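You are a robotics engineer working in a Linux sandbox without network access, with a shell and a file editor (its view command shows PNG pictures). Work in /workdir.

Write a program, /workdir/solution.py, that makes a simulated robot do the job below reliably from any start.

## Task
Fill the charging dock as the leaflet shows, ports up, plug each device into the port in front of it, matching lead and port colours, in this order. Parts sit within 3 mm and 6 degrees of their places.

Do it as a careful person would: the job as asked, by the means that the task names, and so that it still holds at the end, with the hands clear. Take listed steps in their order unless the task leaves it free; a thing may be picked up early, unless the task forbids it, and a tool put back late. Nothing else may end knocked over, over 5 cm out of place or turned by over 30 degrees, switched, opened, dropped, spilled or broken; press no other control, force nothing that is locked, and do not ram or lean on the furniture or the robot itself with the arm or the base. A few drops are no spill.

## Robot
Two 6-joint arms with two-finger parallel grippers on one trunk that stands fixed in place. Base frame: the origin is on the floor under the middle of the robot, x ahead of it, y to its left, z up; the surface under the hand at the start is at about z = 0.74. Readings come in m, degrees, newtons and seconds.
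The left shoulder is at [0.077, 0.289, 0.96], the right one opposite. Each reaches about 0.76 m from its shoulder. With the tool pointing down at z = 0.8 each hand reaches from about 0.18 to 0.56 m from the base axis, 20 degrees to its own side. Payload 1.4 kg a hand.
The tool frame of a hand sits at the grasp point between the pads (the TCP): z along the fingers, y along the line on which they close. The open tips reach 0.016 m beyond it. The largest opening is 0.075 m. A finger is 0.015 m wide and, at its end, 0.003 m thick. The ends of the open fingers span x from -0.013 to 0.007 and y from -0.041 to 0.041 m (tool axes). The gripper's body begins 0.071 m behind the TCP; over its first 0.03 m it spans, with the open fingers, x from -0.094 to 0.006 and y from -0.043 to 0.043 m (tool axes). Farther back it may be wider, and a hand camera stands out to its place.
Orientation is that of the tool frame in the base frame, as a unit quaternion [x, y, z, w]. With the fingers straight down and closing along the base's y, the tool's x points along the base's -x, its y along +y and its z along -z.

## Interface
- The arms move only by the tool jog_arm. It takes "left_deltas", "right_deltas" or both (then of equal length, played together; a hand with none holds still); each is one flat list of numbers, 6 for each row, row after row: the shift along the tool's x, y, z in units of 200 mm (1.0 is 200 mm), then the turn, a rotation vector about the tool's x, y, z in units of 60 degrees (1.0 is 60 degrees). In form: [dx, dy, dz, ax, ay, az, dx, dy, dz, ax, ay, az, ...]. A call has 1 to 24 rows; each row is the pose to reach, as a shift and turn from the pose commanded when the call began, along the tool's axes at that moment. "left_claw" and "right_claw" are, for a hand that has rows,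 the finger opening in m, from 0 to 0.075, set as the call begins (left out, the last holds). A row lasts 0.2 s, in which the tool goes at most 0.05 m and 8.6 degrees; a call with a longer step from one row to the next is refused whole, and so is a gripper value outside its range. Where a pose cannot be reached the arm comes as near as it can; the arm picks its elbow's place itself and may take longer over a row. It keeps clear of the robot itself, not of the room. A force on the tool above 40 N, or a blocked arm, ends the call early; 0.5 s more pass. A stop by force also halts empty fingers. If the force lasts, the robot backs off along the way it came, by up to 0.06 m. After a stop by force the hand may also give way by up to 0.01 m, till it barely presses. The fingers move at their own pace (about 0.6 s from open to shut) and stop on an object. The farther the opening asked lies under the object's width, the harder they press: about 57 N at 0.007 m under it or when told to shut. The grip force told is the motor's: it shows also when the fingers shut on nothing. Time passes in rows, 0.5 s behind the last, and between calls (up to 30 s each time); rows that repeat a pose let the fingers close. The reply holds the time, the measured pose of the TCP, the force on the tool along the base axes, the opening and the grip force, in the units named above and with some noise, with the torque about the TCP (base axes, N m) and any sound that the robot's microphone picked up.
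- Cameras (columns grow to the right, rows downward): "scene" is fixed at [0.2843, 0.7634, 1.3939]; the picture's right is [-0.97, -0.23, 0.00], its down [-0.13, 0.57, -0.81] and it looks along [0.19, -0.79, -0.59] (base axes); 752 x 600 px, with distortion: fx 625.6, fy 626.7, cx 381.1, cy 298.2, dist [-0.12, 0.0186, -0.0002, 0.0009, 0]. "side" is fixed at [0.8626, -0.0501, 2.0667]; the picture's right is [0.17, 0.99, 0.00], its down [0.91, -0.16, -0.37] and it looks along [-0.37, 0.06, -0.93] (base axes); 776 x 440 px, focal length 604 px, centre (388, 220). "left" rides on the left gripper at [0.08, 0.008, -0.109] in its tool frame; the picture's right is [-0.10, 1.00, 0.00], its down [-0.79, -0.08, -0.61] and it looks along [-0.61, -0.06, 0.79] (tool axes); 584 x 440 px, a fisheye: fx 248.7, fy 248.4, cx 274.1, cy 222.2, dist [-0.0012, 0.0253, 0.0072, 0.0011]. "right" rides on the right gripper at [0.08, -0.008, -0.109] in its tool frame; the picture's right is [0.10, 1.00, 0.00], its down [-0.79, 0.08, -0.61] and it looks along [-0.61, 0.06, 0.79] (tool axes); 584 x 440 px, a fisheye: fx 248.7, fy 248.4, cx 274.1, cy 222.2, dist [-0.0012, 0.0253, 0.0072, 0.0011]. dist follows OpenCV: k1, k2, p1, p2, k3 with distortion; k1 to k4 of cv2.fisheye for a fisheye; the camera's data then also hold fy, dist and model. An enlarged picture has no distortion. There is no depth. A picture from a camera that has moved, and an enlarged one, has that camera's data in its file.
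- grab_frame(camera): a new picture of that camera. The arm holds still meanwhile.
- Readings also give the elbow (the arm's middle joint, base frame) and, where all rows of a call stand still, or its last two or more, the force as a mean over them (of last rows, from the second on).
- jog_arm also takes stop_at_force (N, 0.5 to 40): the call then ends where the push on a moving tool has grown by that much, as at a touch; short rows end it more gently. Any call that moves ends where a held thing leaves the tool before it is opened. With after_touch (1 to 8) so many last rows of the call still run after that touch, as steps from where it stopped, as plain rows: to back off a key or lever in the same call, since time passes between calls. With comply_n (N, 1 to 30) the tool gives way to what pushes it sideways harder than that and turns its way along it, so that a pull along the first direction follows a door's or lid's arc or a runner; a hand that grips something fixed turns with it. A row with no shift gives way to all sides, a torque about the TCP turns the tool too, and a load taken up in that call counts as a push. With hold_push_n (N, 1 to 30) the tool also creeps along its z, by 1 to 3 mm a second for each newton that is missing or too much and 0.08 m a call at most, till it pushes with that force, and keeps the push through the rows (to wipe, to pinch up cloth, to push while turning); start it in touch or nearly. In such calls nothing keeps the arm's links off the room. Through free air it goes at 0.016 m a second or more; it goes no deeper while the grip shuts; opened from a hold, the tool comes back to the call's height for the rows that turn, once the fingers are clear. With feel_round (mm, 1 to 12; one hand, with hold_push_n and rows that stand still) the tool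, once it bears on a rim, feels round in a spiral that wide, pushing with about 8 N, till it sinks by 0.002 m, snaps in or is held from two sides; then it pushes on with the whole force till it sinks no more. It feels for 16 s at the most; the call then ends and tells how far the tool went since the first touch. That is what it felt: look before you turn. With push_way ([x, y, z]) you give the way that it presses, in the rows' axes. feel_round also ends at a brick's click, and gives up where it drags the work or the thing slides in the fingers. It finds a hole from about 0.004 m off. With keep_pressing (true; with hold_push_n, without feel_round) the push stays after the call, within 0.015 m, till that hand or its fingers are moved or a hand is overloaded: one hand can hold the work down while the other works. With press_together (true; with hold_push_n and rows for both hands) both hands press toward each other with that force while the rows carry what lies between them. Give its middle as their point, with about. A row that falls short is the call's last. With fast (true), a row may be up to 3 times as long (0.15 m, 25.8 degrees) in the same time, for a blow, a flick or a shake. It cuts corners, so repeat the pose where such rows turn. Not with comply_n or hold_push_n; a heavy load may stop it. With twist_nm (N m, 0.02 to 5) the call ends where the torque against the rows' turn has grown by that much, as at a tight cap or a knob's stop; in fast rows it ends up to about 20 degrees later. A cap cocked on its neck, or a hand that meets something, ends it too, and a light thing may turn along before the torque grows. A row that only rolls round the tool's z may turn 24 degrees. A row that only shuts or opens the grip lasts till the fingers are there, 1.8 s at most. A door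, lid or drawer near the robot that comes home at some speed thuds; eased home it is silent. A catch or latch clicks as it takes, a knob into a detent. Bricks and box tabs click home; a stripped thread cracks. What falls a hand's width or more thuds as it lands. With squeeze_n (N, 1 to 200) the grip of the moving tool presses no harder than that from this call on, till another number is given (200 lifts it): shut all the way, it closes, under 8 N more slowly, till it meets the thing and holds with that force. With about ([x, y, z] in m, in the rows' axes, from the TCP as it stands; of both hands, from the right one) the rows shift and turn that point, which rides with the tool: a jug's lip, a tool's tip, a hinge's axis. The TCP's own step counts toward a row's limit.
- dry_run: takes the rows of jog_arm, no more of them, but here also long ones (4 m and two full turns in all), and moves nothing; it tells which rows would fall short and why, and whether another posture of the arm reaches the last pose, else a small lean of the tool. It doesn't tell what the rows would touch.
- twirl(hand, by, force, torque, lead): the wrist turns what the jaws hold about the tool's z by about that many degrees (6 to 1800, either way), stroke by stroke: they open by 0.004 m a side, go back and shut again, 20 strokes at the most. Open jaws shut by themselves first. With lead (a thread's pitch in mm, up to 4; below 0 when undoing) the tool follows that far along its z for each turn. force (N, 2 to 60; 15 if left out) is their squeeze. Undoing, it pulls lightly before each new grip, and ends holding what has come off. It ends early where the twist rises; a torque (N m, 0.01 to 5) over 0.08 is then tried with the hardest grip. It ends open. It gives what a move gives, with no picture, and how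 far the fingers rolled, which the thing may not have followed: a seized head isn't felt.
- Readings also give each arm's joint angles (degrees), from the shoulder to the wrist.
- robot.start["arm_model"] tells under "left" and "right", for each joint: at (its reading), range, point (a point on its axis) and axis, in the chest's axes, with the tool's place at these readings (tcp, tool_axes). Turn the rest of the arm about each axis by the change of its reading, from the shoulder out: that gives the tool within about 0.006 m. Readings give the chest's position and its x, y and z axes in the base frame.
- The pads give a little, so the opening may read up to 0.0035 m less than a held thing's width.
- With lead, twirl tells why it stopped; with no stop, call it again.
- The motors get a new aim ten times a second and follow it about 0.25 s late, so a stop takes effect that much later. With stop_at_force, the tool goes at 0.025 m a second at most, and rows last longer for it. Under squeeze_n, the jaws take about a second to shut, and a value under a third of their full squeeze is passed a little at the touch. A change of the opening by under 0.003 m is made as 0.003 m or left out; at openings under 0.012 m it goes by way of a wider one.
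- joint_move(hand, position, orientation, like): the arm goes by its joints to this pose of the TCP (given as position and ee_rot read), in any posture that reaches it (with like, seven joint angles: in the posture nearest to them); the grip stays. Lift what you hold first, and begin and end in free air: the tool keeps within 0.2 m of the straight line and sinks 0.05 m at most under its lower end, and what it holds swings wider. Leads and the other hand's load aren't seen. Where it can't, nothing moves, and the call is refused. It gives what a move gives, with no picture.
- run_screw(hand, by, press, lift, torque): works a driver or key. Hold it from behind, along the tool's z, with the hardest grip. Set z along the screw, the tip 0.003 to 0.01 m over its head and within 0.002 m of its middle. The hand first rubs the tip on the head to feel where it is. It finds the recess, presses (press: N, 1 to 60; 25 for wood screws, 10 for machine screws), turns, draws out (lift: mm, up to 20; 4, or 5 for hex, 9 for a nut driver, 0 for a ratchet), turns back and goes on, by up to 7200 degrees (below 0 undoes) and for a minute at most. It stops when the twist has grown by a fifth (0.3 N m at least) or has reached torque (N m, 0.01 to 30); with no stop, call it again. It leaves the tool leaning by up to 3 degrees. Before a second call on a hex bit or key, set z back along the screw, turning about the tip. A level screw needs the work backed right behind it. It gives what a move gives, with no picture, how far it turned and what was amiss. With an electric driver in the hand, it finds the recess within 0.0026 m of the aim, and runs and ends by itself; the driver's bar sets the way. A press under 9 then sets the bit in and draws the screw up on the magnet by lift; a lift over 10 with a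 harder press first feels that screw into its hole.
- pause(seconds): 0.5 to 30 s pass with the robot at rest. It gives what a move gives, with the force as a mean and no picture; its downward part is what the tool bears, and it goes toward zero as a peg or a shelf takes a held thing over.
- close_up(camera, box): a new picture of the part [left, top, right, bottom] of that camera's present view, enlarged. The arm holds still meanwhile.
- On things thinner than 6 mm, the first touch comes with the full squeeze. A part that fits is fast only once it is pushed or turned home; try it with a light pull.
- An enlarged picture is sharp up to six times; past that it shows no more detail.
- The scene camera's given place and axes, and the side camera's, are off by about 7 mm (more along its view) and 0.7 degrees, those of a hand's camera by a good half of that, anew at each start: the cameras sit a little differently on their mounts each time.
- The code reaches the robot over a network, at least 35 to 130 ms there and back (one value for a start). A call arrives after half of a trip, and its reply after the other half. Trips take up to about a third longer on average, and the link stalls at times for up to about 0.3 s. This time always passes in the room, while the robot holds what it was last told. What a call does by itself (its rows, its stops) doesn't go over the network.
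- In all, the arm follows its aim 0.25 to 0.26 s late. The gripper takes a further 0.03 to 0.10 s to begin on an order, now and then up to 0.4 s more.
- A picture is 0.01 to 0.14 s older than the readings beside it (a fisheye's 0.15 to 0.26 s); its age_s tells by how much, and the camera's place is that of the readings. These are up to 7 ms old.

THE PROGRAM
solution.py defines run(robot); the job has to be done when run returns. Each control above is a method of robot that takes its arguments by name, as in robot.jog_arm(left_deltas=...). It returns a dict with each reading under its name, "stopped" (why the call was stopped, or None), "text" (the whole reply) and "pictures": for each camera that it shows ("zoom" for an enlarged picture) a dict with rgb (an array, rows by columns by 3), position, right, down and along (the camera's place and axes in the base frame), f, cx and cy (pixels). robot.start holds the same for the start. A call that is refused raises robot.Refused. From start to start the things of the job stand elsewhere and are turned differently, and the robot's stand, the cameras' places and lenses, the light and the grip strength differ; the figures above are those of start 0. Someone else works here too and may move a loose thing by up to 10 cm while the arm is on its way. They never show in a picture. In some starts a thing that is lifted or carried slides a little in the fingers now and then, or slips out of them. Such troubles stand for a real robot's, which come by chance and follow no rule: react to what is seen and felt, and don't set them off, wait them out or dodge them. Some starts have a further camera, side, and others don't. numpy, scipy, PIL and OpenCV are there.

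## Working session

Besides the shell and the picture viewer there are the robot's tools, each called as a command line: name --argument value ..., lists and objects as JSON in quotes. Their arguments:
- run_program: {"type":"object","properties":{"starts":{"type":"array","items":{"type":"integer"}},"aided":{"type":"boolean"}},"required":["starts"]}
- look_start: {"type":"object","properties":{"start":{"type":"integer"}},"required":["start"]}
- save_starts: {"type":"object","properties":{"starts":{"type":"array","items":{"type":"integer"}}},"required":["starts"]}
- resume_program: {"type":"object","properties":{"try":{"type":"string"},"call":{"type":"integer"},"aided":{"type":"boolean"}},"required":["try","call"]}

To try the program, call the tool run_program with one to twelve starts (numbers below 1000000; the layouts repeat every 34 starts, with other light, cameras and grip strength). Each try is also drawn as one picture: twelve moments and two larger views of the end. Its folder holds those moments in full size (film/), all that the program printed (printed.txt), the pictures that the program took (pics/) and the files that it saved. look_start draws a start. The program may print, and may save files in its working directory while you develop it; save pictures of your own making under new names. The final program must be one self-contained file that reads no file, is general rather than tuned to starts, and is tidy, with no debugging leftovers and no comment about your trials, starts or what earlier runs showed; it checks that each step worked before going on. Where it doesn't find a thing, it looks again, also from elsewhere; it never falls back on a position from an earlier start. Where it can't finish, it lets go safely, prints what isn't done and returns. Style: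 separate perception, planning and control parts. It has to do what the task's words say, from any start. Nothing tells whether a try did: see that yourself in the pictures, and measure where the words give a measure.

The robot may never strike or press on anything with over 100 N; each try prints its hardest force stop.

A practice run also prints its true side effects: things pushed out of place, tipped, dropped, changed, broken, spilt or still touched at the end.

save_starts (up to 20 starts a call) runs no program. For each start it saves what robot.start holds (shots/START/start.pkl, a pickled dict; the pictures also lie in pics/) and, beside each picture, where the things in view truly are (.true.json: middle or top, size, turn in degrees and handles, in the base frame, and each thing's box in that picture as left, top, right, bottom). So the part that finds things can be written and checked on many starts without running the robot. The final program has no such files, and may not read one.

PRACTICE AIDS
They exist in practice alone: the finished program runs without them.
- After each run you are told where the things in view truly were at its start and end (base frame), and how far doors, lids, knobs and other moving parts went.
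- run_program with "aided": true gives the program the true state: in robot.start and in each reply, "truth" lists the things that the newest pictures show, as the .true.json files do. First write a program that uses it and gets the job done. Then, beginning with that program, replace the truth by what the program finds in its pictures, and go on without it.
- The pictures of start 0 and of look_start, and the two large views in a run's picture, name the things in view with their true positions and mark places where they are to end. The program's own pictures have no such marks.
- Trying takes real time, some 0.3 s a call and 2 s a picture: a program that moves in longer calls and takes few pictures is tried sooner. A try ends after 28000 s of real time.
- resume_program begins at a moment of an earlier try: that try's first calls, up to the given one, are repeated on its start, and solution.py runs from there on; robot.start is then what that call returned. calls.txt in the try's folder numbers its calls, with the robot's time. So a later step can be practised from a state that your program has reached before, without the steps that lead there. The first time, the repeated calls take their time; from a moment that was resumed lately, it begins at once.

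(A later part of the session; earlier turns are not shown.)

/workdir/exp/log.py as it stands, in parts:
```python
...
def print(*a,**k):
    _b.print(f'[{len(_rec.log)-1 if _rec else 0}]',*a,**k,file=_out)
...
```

View /workdir/pics/end_a.png

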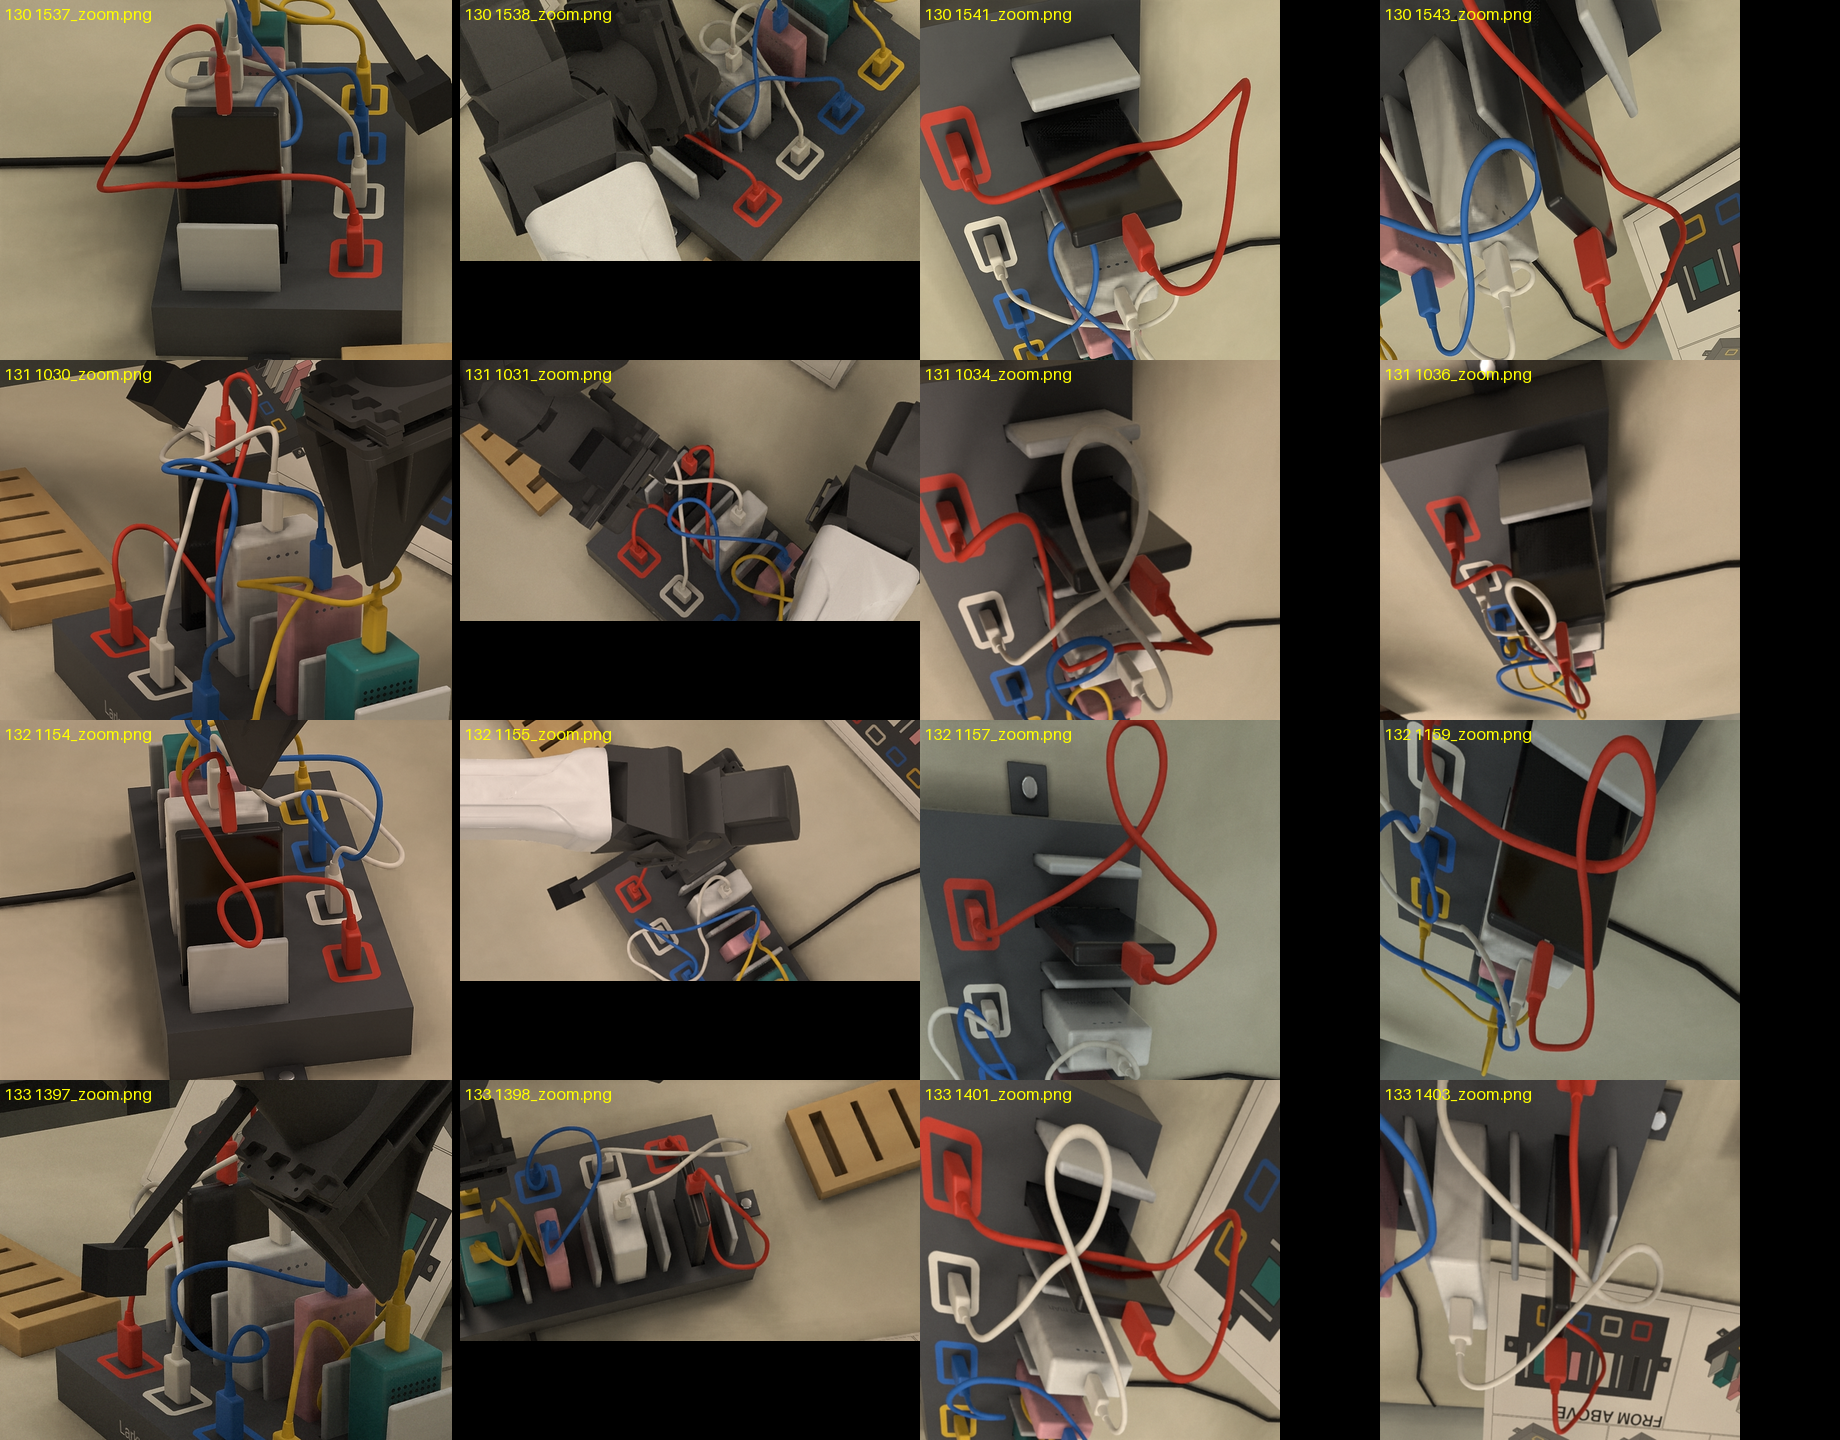

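View /workdir/pics/end_b.png

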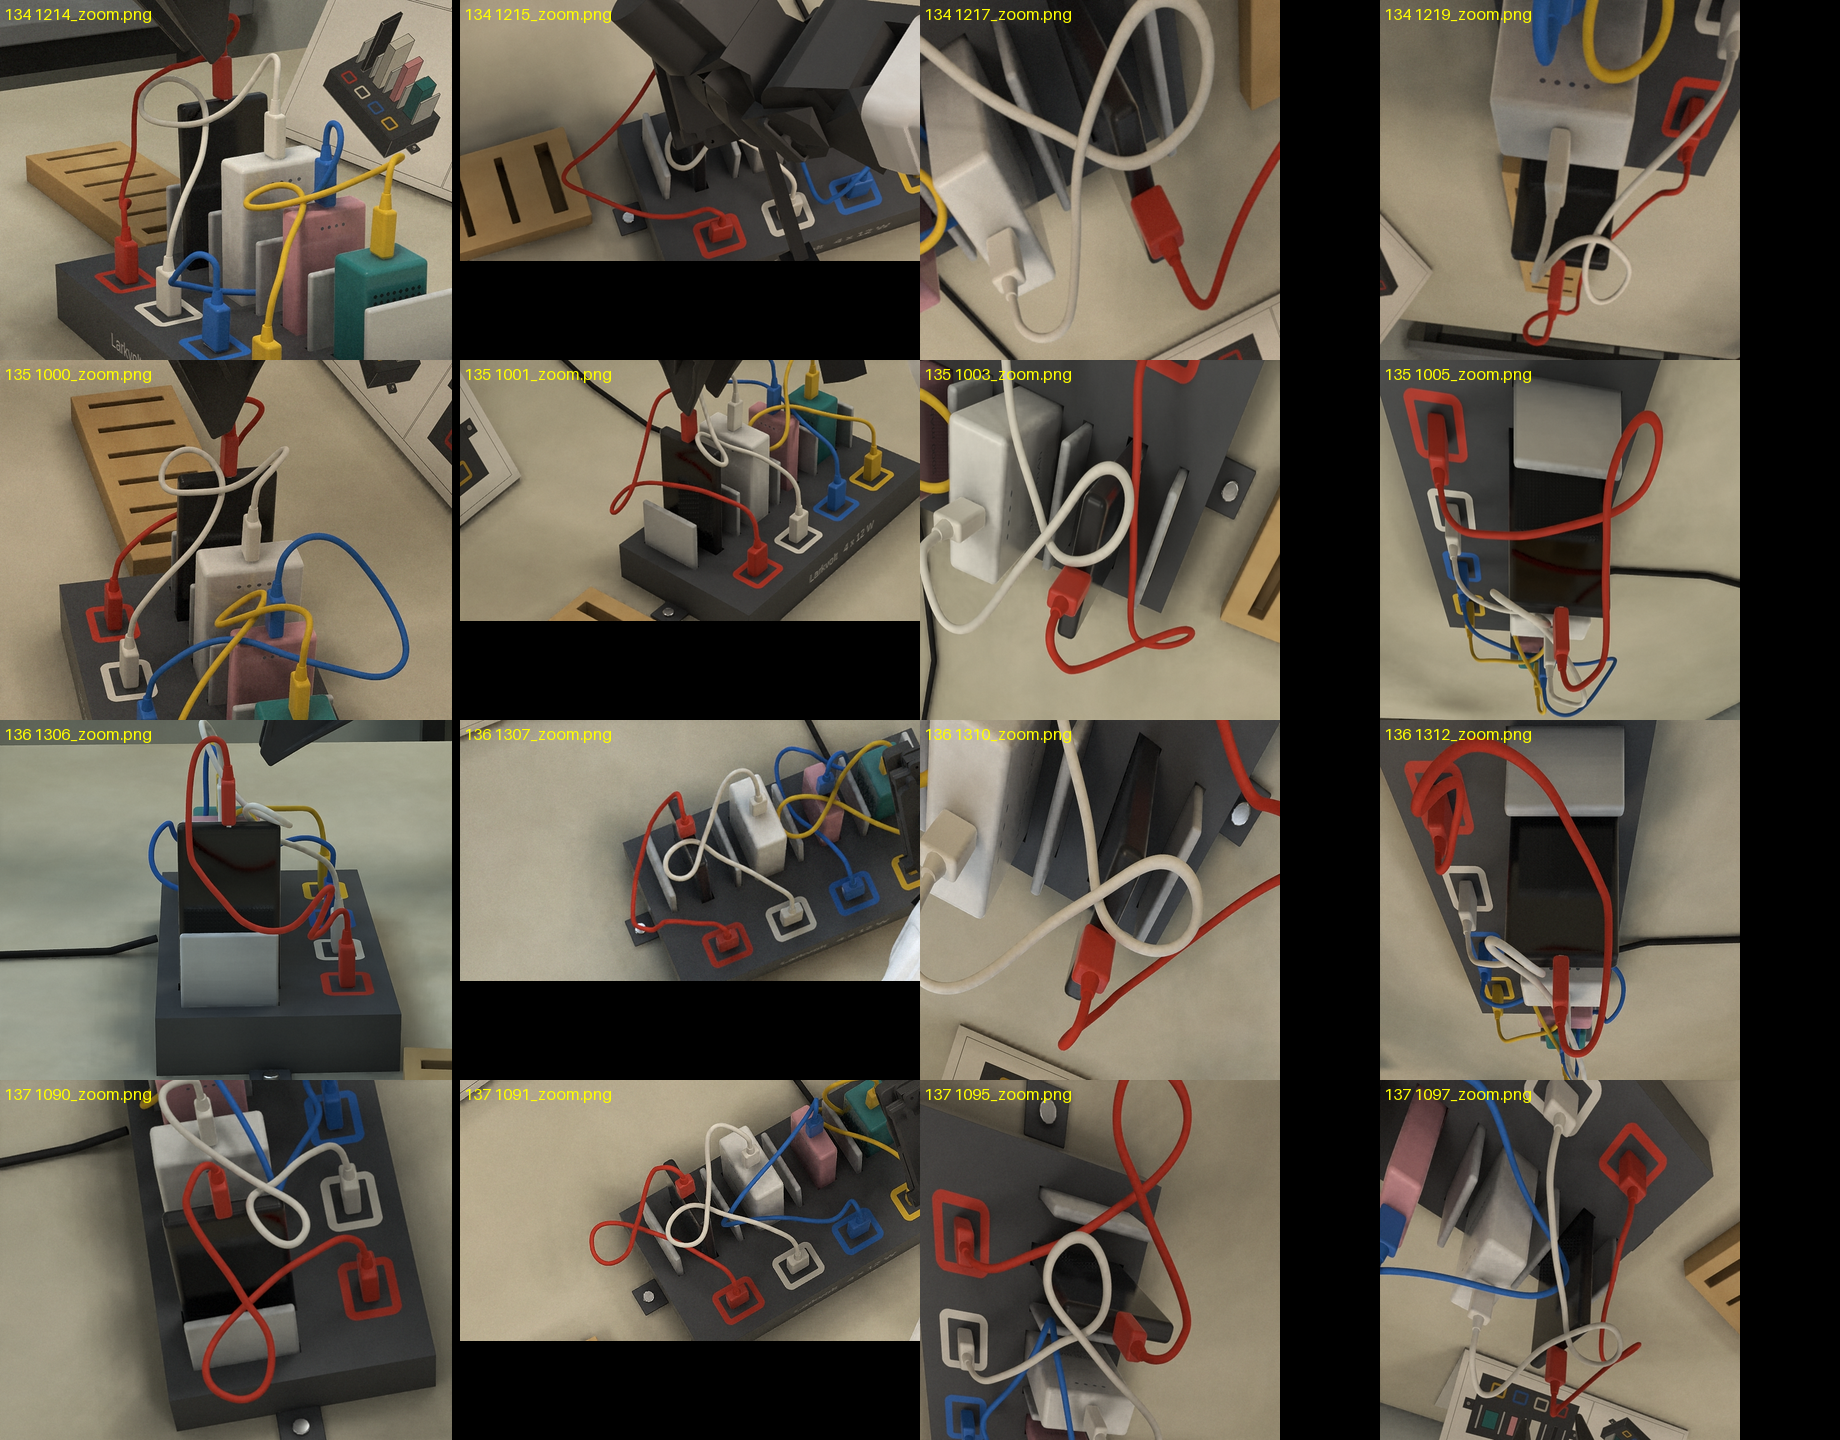

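View /workdir/pics/end_c.png

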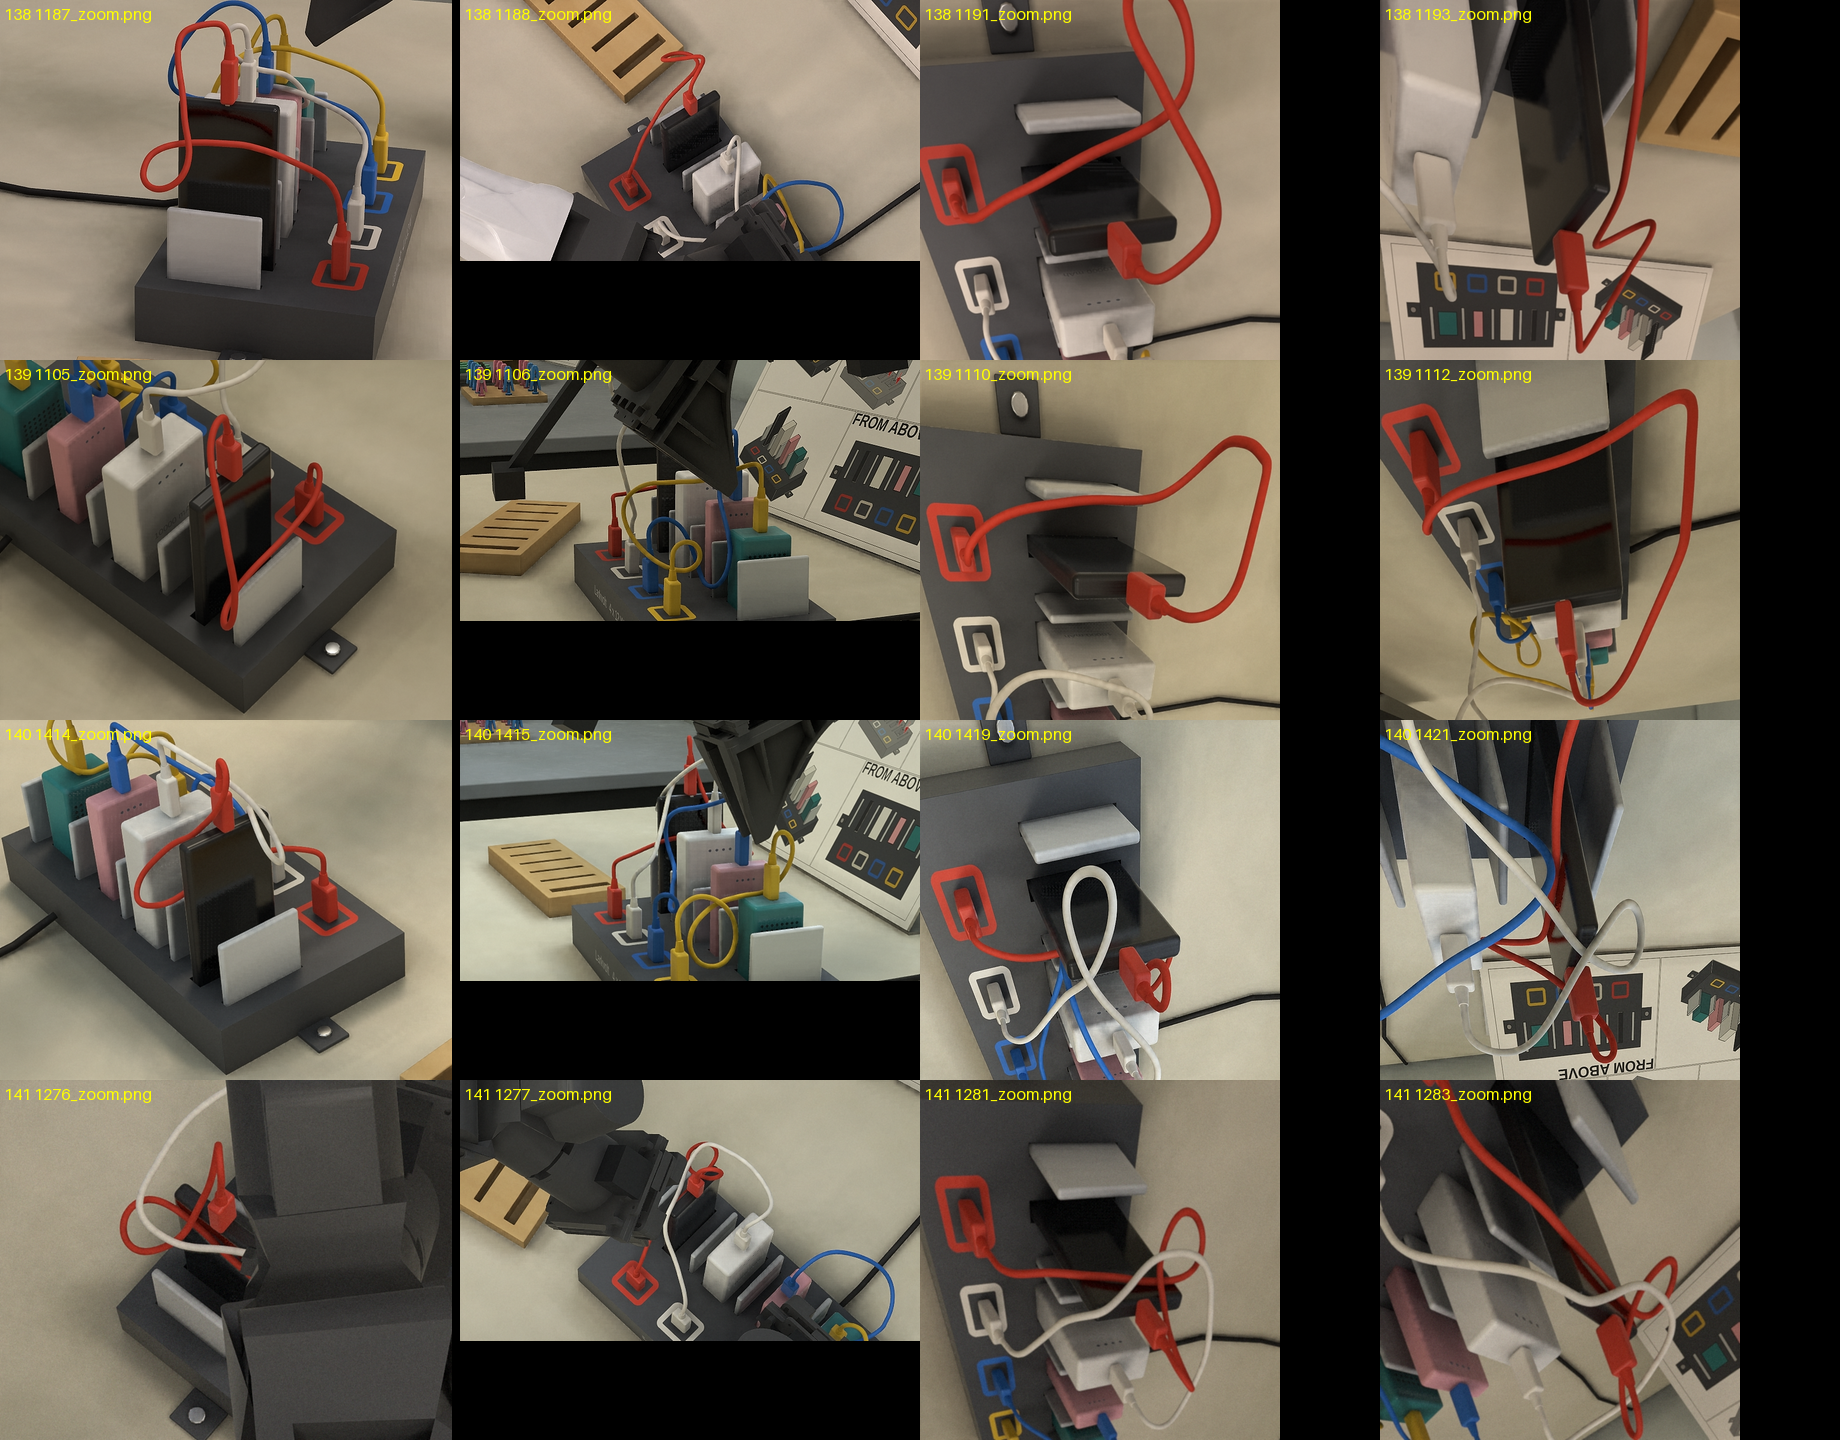

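```bash
cd /workdir && python3 -m py_compile solution.py && wc -l solution.py && for d in runs/058_start*; do cmp -s $d/solution.py solution.py || echo DIFF $d; done; grep -nE "^(import|from) " solution.py; echo ---; grep -nE "open\(|\.load\(|imread|imwrite|\.save\(|pickle|truth|DEBUG|debug|trial|earlier run|start [0-9]+" solution.py | head -20; echo ---; grep -n "print(" solution.py; echo ---; cat runs/058_start*/calls.txt | awk '{ $1="";$2="";$3=""; print }' | sort | uniq -c | sort -rn | head -20; sed -n 1,40p solution.py
```

```text
3346 solution.py
2:import contextlib
3:from dataclasses import dataclass, replace
4:import itertools
5:import time
7:import cv2
8:import numpy as np
9:from scipy import ndimage
10:from scipy.sparse.csgraph import dijkstra
11:from scipy.spatial import ConvexHull
12:from scipy.spatial.transform import Rotation
---
2160:    def reopen(self, opening, solids):
2727:        arm.reopen(grip.opening(play), self.scene.obstacles())
2924:        taker.reopen(grip.opening(TAKING_PLAY), obstacles)
3028:        arm.reopen(grip.opening(CAGE_PLAY), self.scene.obstacles())
3038:        arm.reopen(opening, self.scene.obstacles())
---
3257:        print(f"The {plug.place.host.shape.name} still leans in its pocket.")
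3342:        print("Not in place: " + ", ".join(left) if left else "The dock is filled and every device is plugged in.")
---
  10400    jog_arm
   3149    close_up
    467    grab_frame
"""Fill the charging dock as its leaflet shows and plug every device in."""
import contextlib
from dataclasses import dataclass, replace
import itertools
import time

import cv2
import numpy as np
from scipy import ndimage
from scipy.sparse.csgraph import dijkstra
from scipy.spatial import ConvexHull
from scipy.spatial.transform import Rotation

MM = 0.001
TABLE_Z = 0.74
X, Y, Z = np.eye(3)


class Setback(Exception):
    """A step did not go as planned; the job takes stock and tries again."""


class Stop(Setback):
    """An arm's move was refused or cut short."""


# ======================================================================
# Geometry. A frame is a 4 x 4 matrix; most helpers also take stacks of them.
# ======================================================================

def unit(v):
    v = np.asarray(v, float)
    return v / np.maximum(np.linalg.norm(v, axis=-1, keepdims=True), 1e-12)


def dot(a, b):
    return np.sum(a * b, axis=-1)


def cross_matrix(vector):
```

```bash
cd /workdir && python3 - <<'E'
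from PIL import Image,ImageDraw
import glob
W=Image.new('RGB',(6*310,6*250))
for r,s in enumerate(range(130,142)):
    d=f'runs/058_start{s}'
    fs=sorted(glob.glob(d+'/film/*.png'))
    print(s,[f.split('_')[-1][:-4] for f in fs][-1], Image.open(fs[-1]).size)
E
tail -60 solution.py
```

```text
130 2950s (640, 400)
131 1905s (640, 400)
132 2175s (640, 400)
133 2533s (640, 400)
134 2373s (640, 400)
135 1831s (640, 400)
136 2497s (640, 400)
137 1999s (640, 400)
138 2355s (640, 400)
139 2060s (640, 400)
140 2709s (640, 400)
141 2418s (640, 400)
                if (plug.frame is None or not lead.is_laid_out) and self.rearrange(lead):
                    continue
                if plug.frame is None:
                    raise Setback(f"the {plug.shape.name} is nowhere to be seen")
            if not self.advance([plug], [goal]) and not (plug.is_loose_plug and self.rearrange(lead)):
                raise Setback(f"no way for the {plug.shape.name}")
        raise Setback(f"the {lead.colour} lead does not get to its place")

    def recover(self, setback):
        """Takes stock after a setback. A held part gets one more try in the same grip; a plug only if the arm was at fault."""
        scene, hands = self.scene, self.hands
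        for arm in self.arms:
            arm.planner.mishaps.append(arm.tool)
        hands.take_stock()
        if hands.hold is not None and (hands.hold.setbacks > 1 or (hands.hold.part.shape.is_plug and not isinstance(setback, Stop))):
            self.give_up_hold()
        for lead in scene.leads:
            lead.stir()
        scene.surveyed = hands.hold is not None or all(part.shape.is_plug for part in scene.loose_ends())

    def work(self):
        self.prepare()
        self.fill_dock()
        held = self.hands.hold and self.hands.hold.part
        for lead in sorted(self.scene.leads, key=lambda lead: -1 if held in lead.loose_plugs else lead.attempts // 6):
            self.connect(lead)
        if not self.scene.loose_ends():
            self.straighten(self.scene.leads[0].narrow)
        for arm in self.arms:
            self.eyes.park(arm)
        self.eyes.inspect()

    def do(self):
        """Works till the job is done, or till setback follows setback without any headway."""
        fewest, patience = np.inf, self.PATIENCE
        while patience and self.scene.loose_ends() and not self.is_late:
            try:
                self.work()
            except Setback as setback:
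                with contextlib.suppress(Setback):
                    self.recover(setback)
            left = len(self.scene.loose_ends())
            fewest, patience = min(left, fewest), self.PATIENCE if left < fewest else patience - 1
        self.finish()

    def finish(self):
        """Lets go of anything held, takes the hands away and tells what is not done."""
        for let_go in (self.give_up_hold, self.hands.let_down):
            if self.hands.hold is not None:
                with contextlib.suppress(Setback):
                    let_go()
        for arm in self.arms:
            with contextlib.suppress(Setback):
                self.eyes.park(arm)
        left = [part.shape.name for part in self.scene.loose_ends()]
        print("Not in place: " + ", ".join(left) if left else "The dock is filled and every device is plugged in.")


def run(robot):
    Job(robot).do()
```

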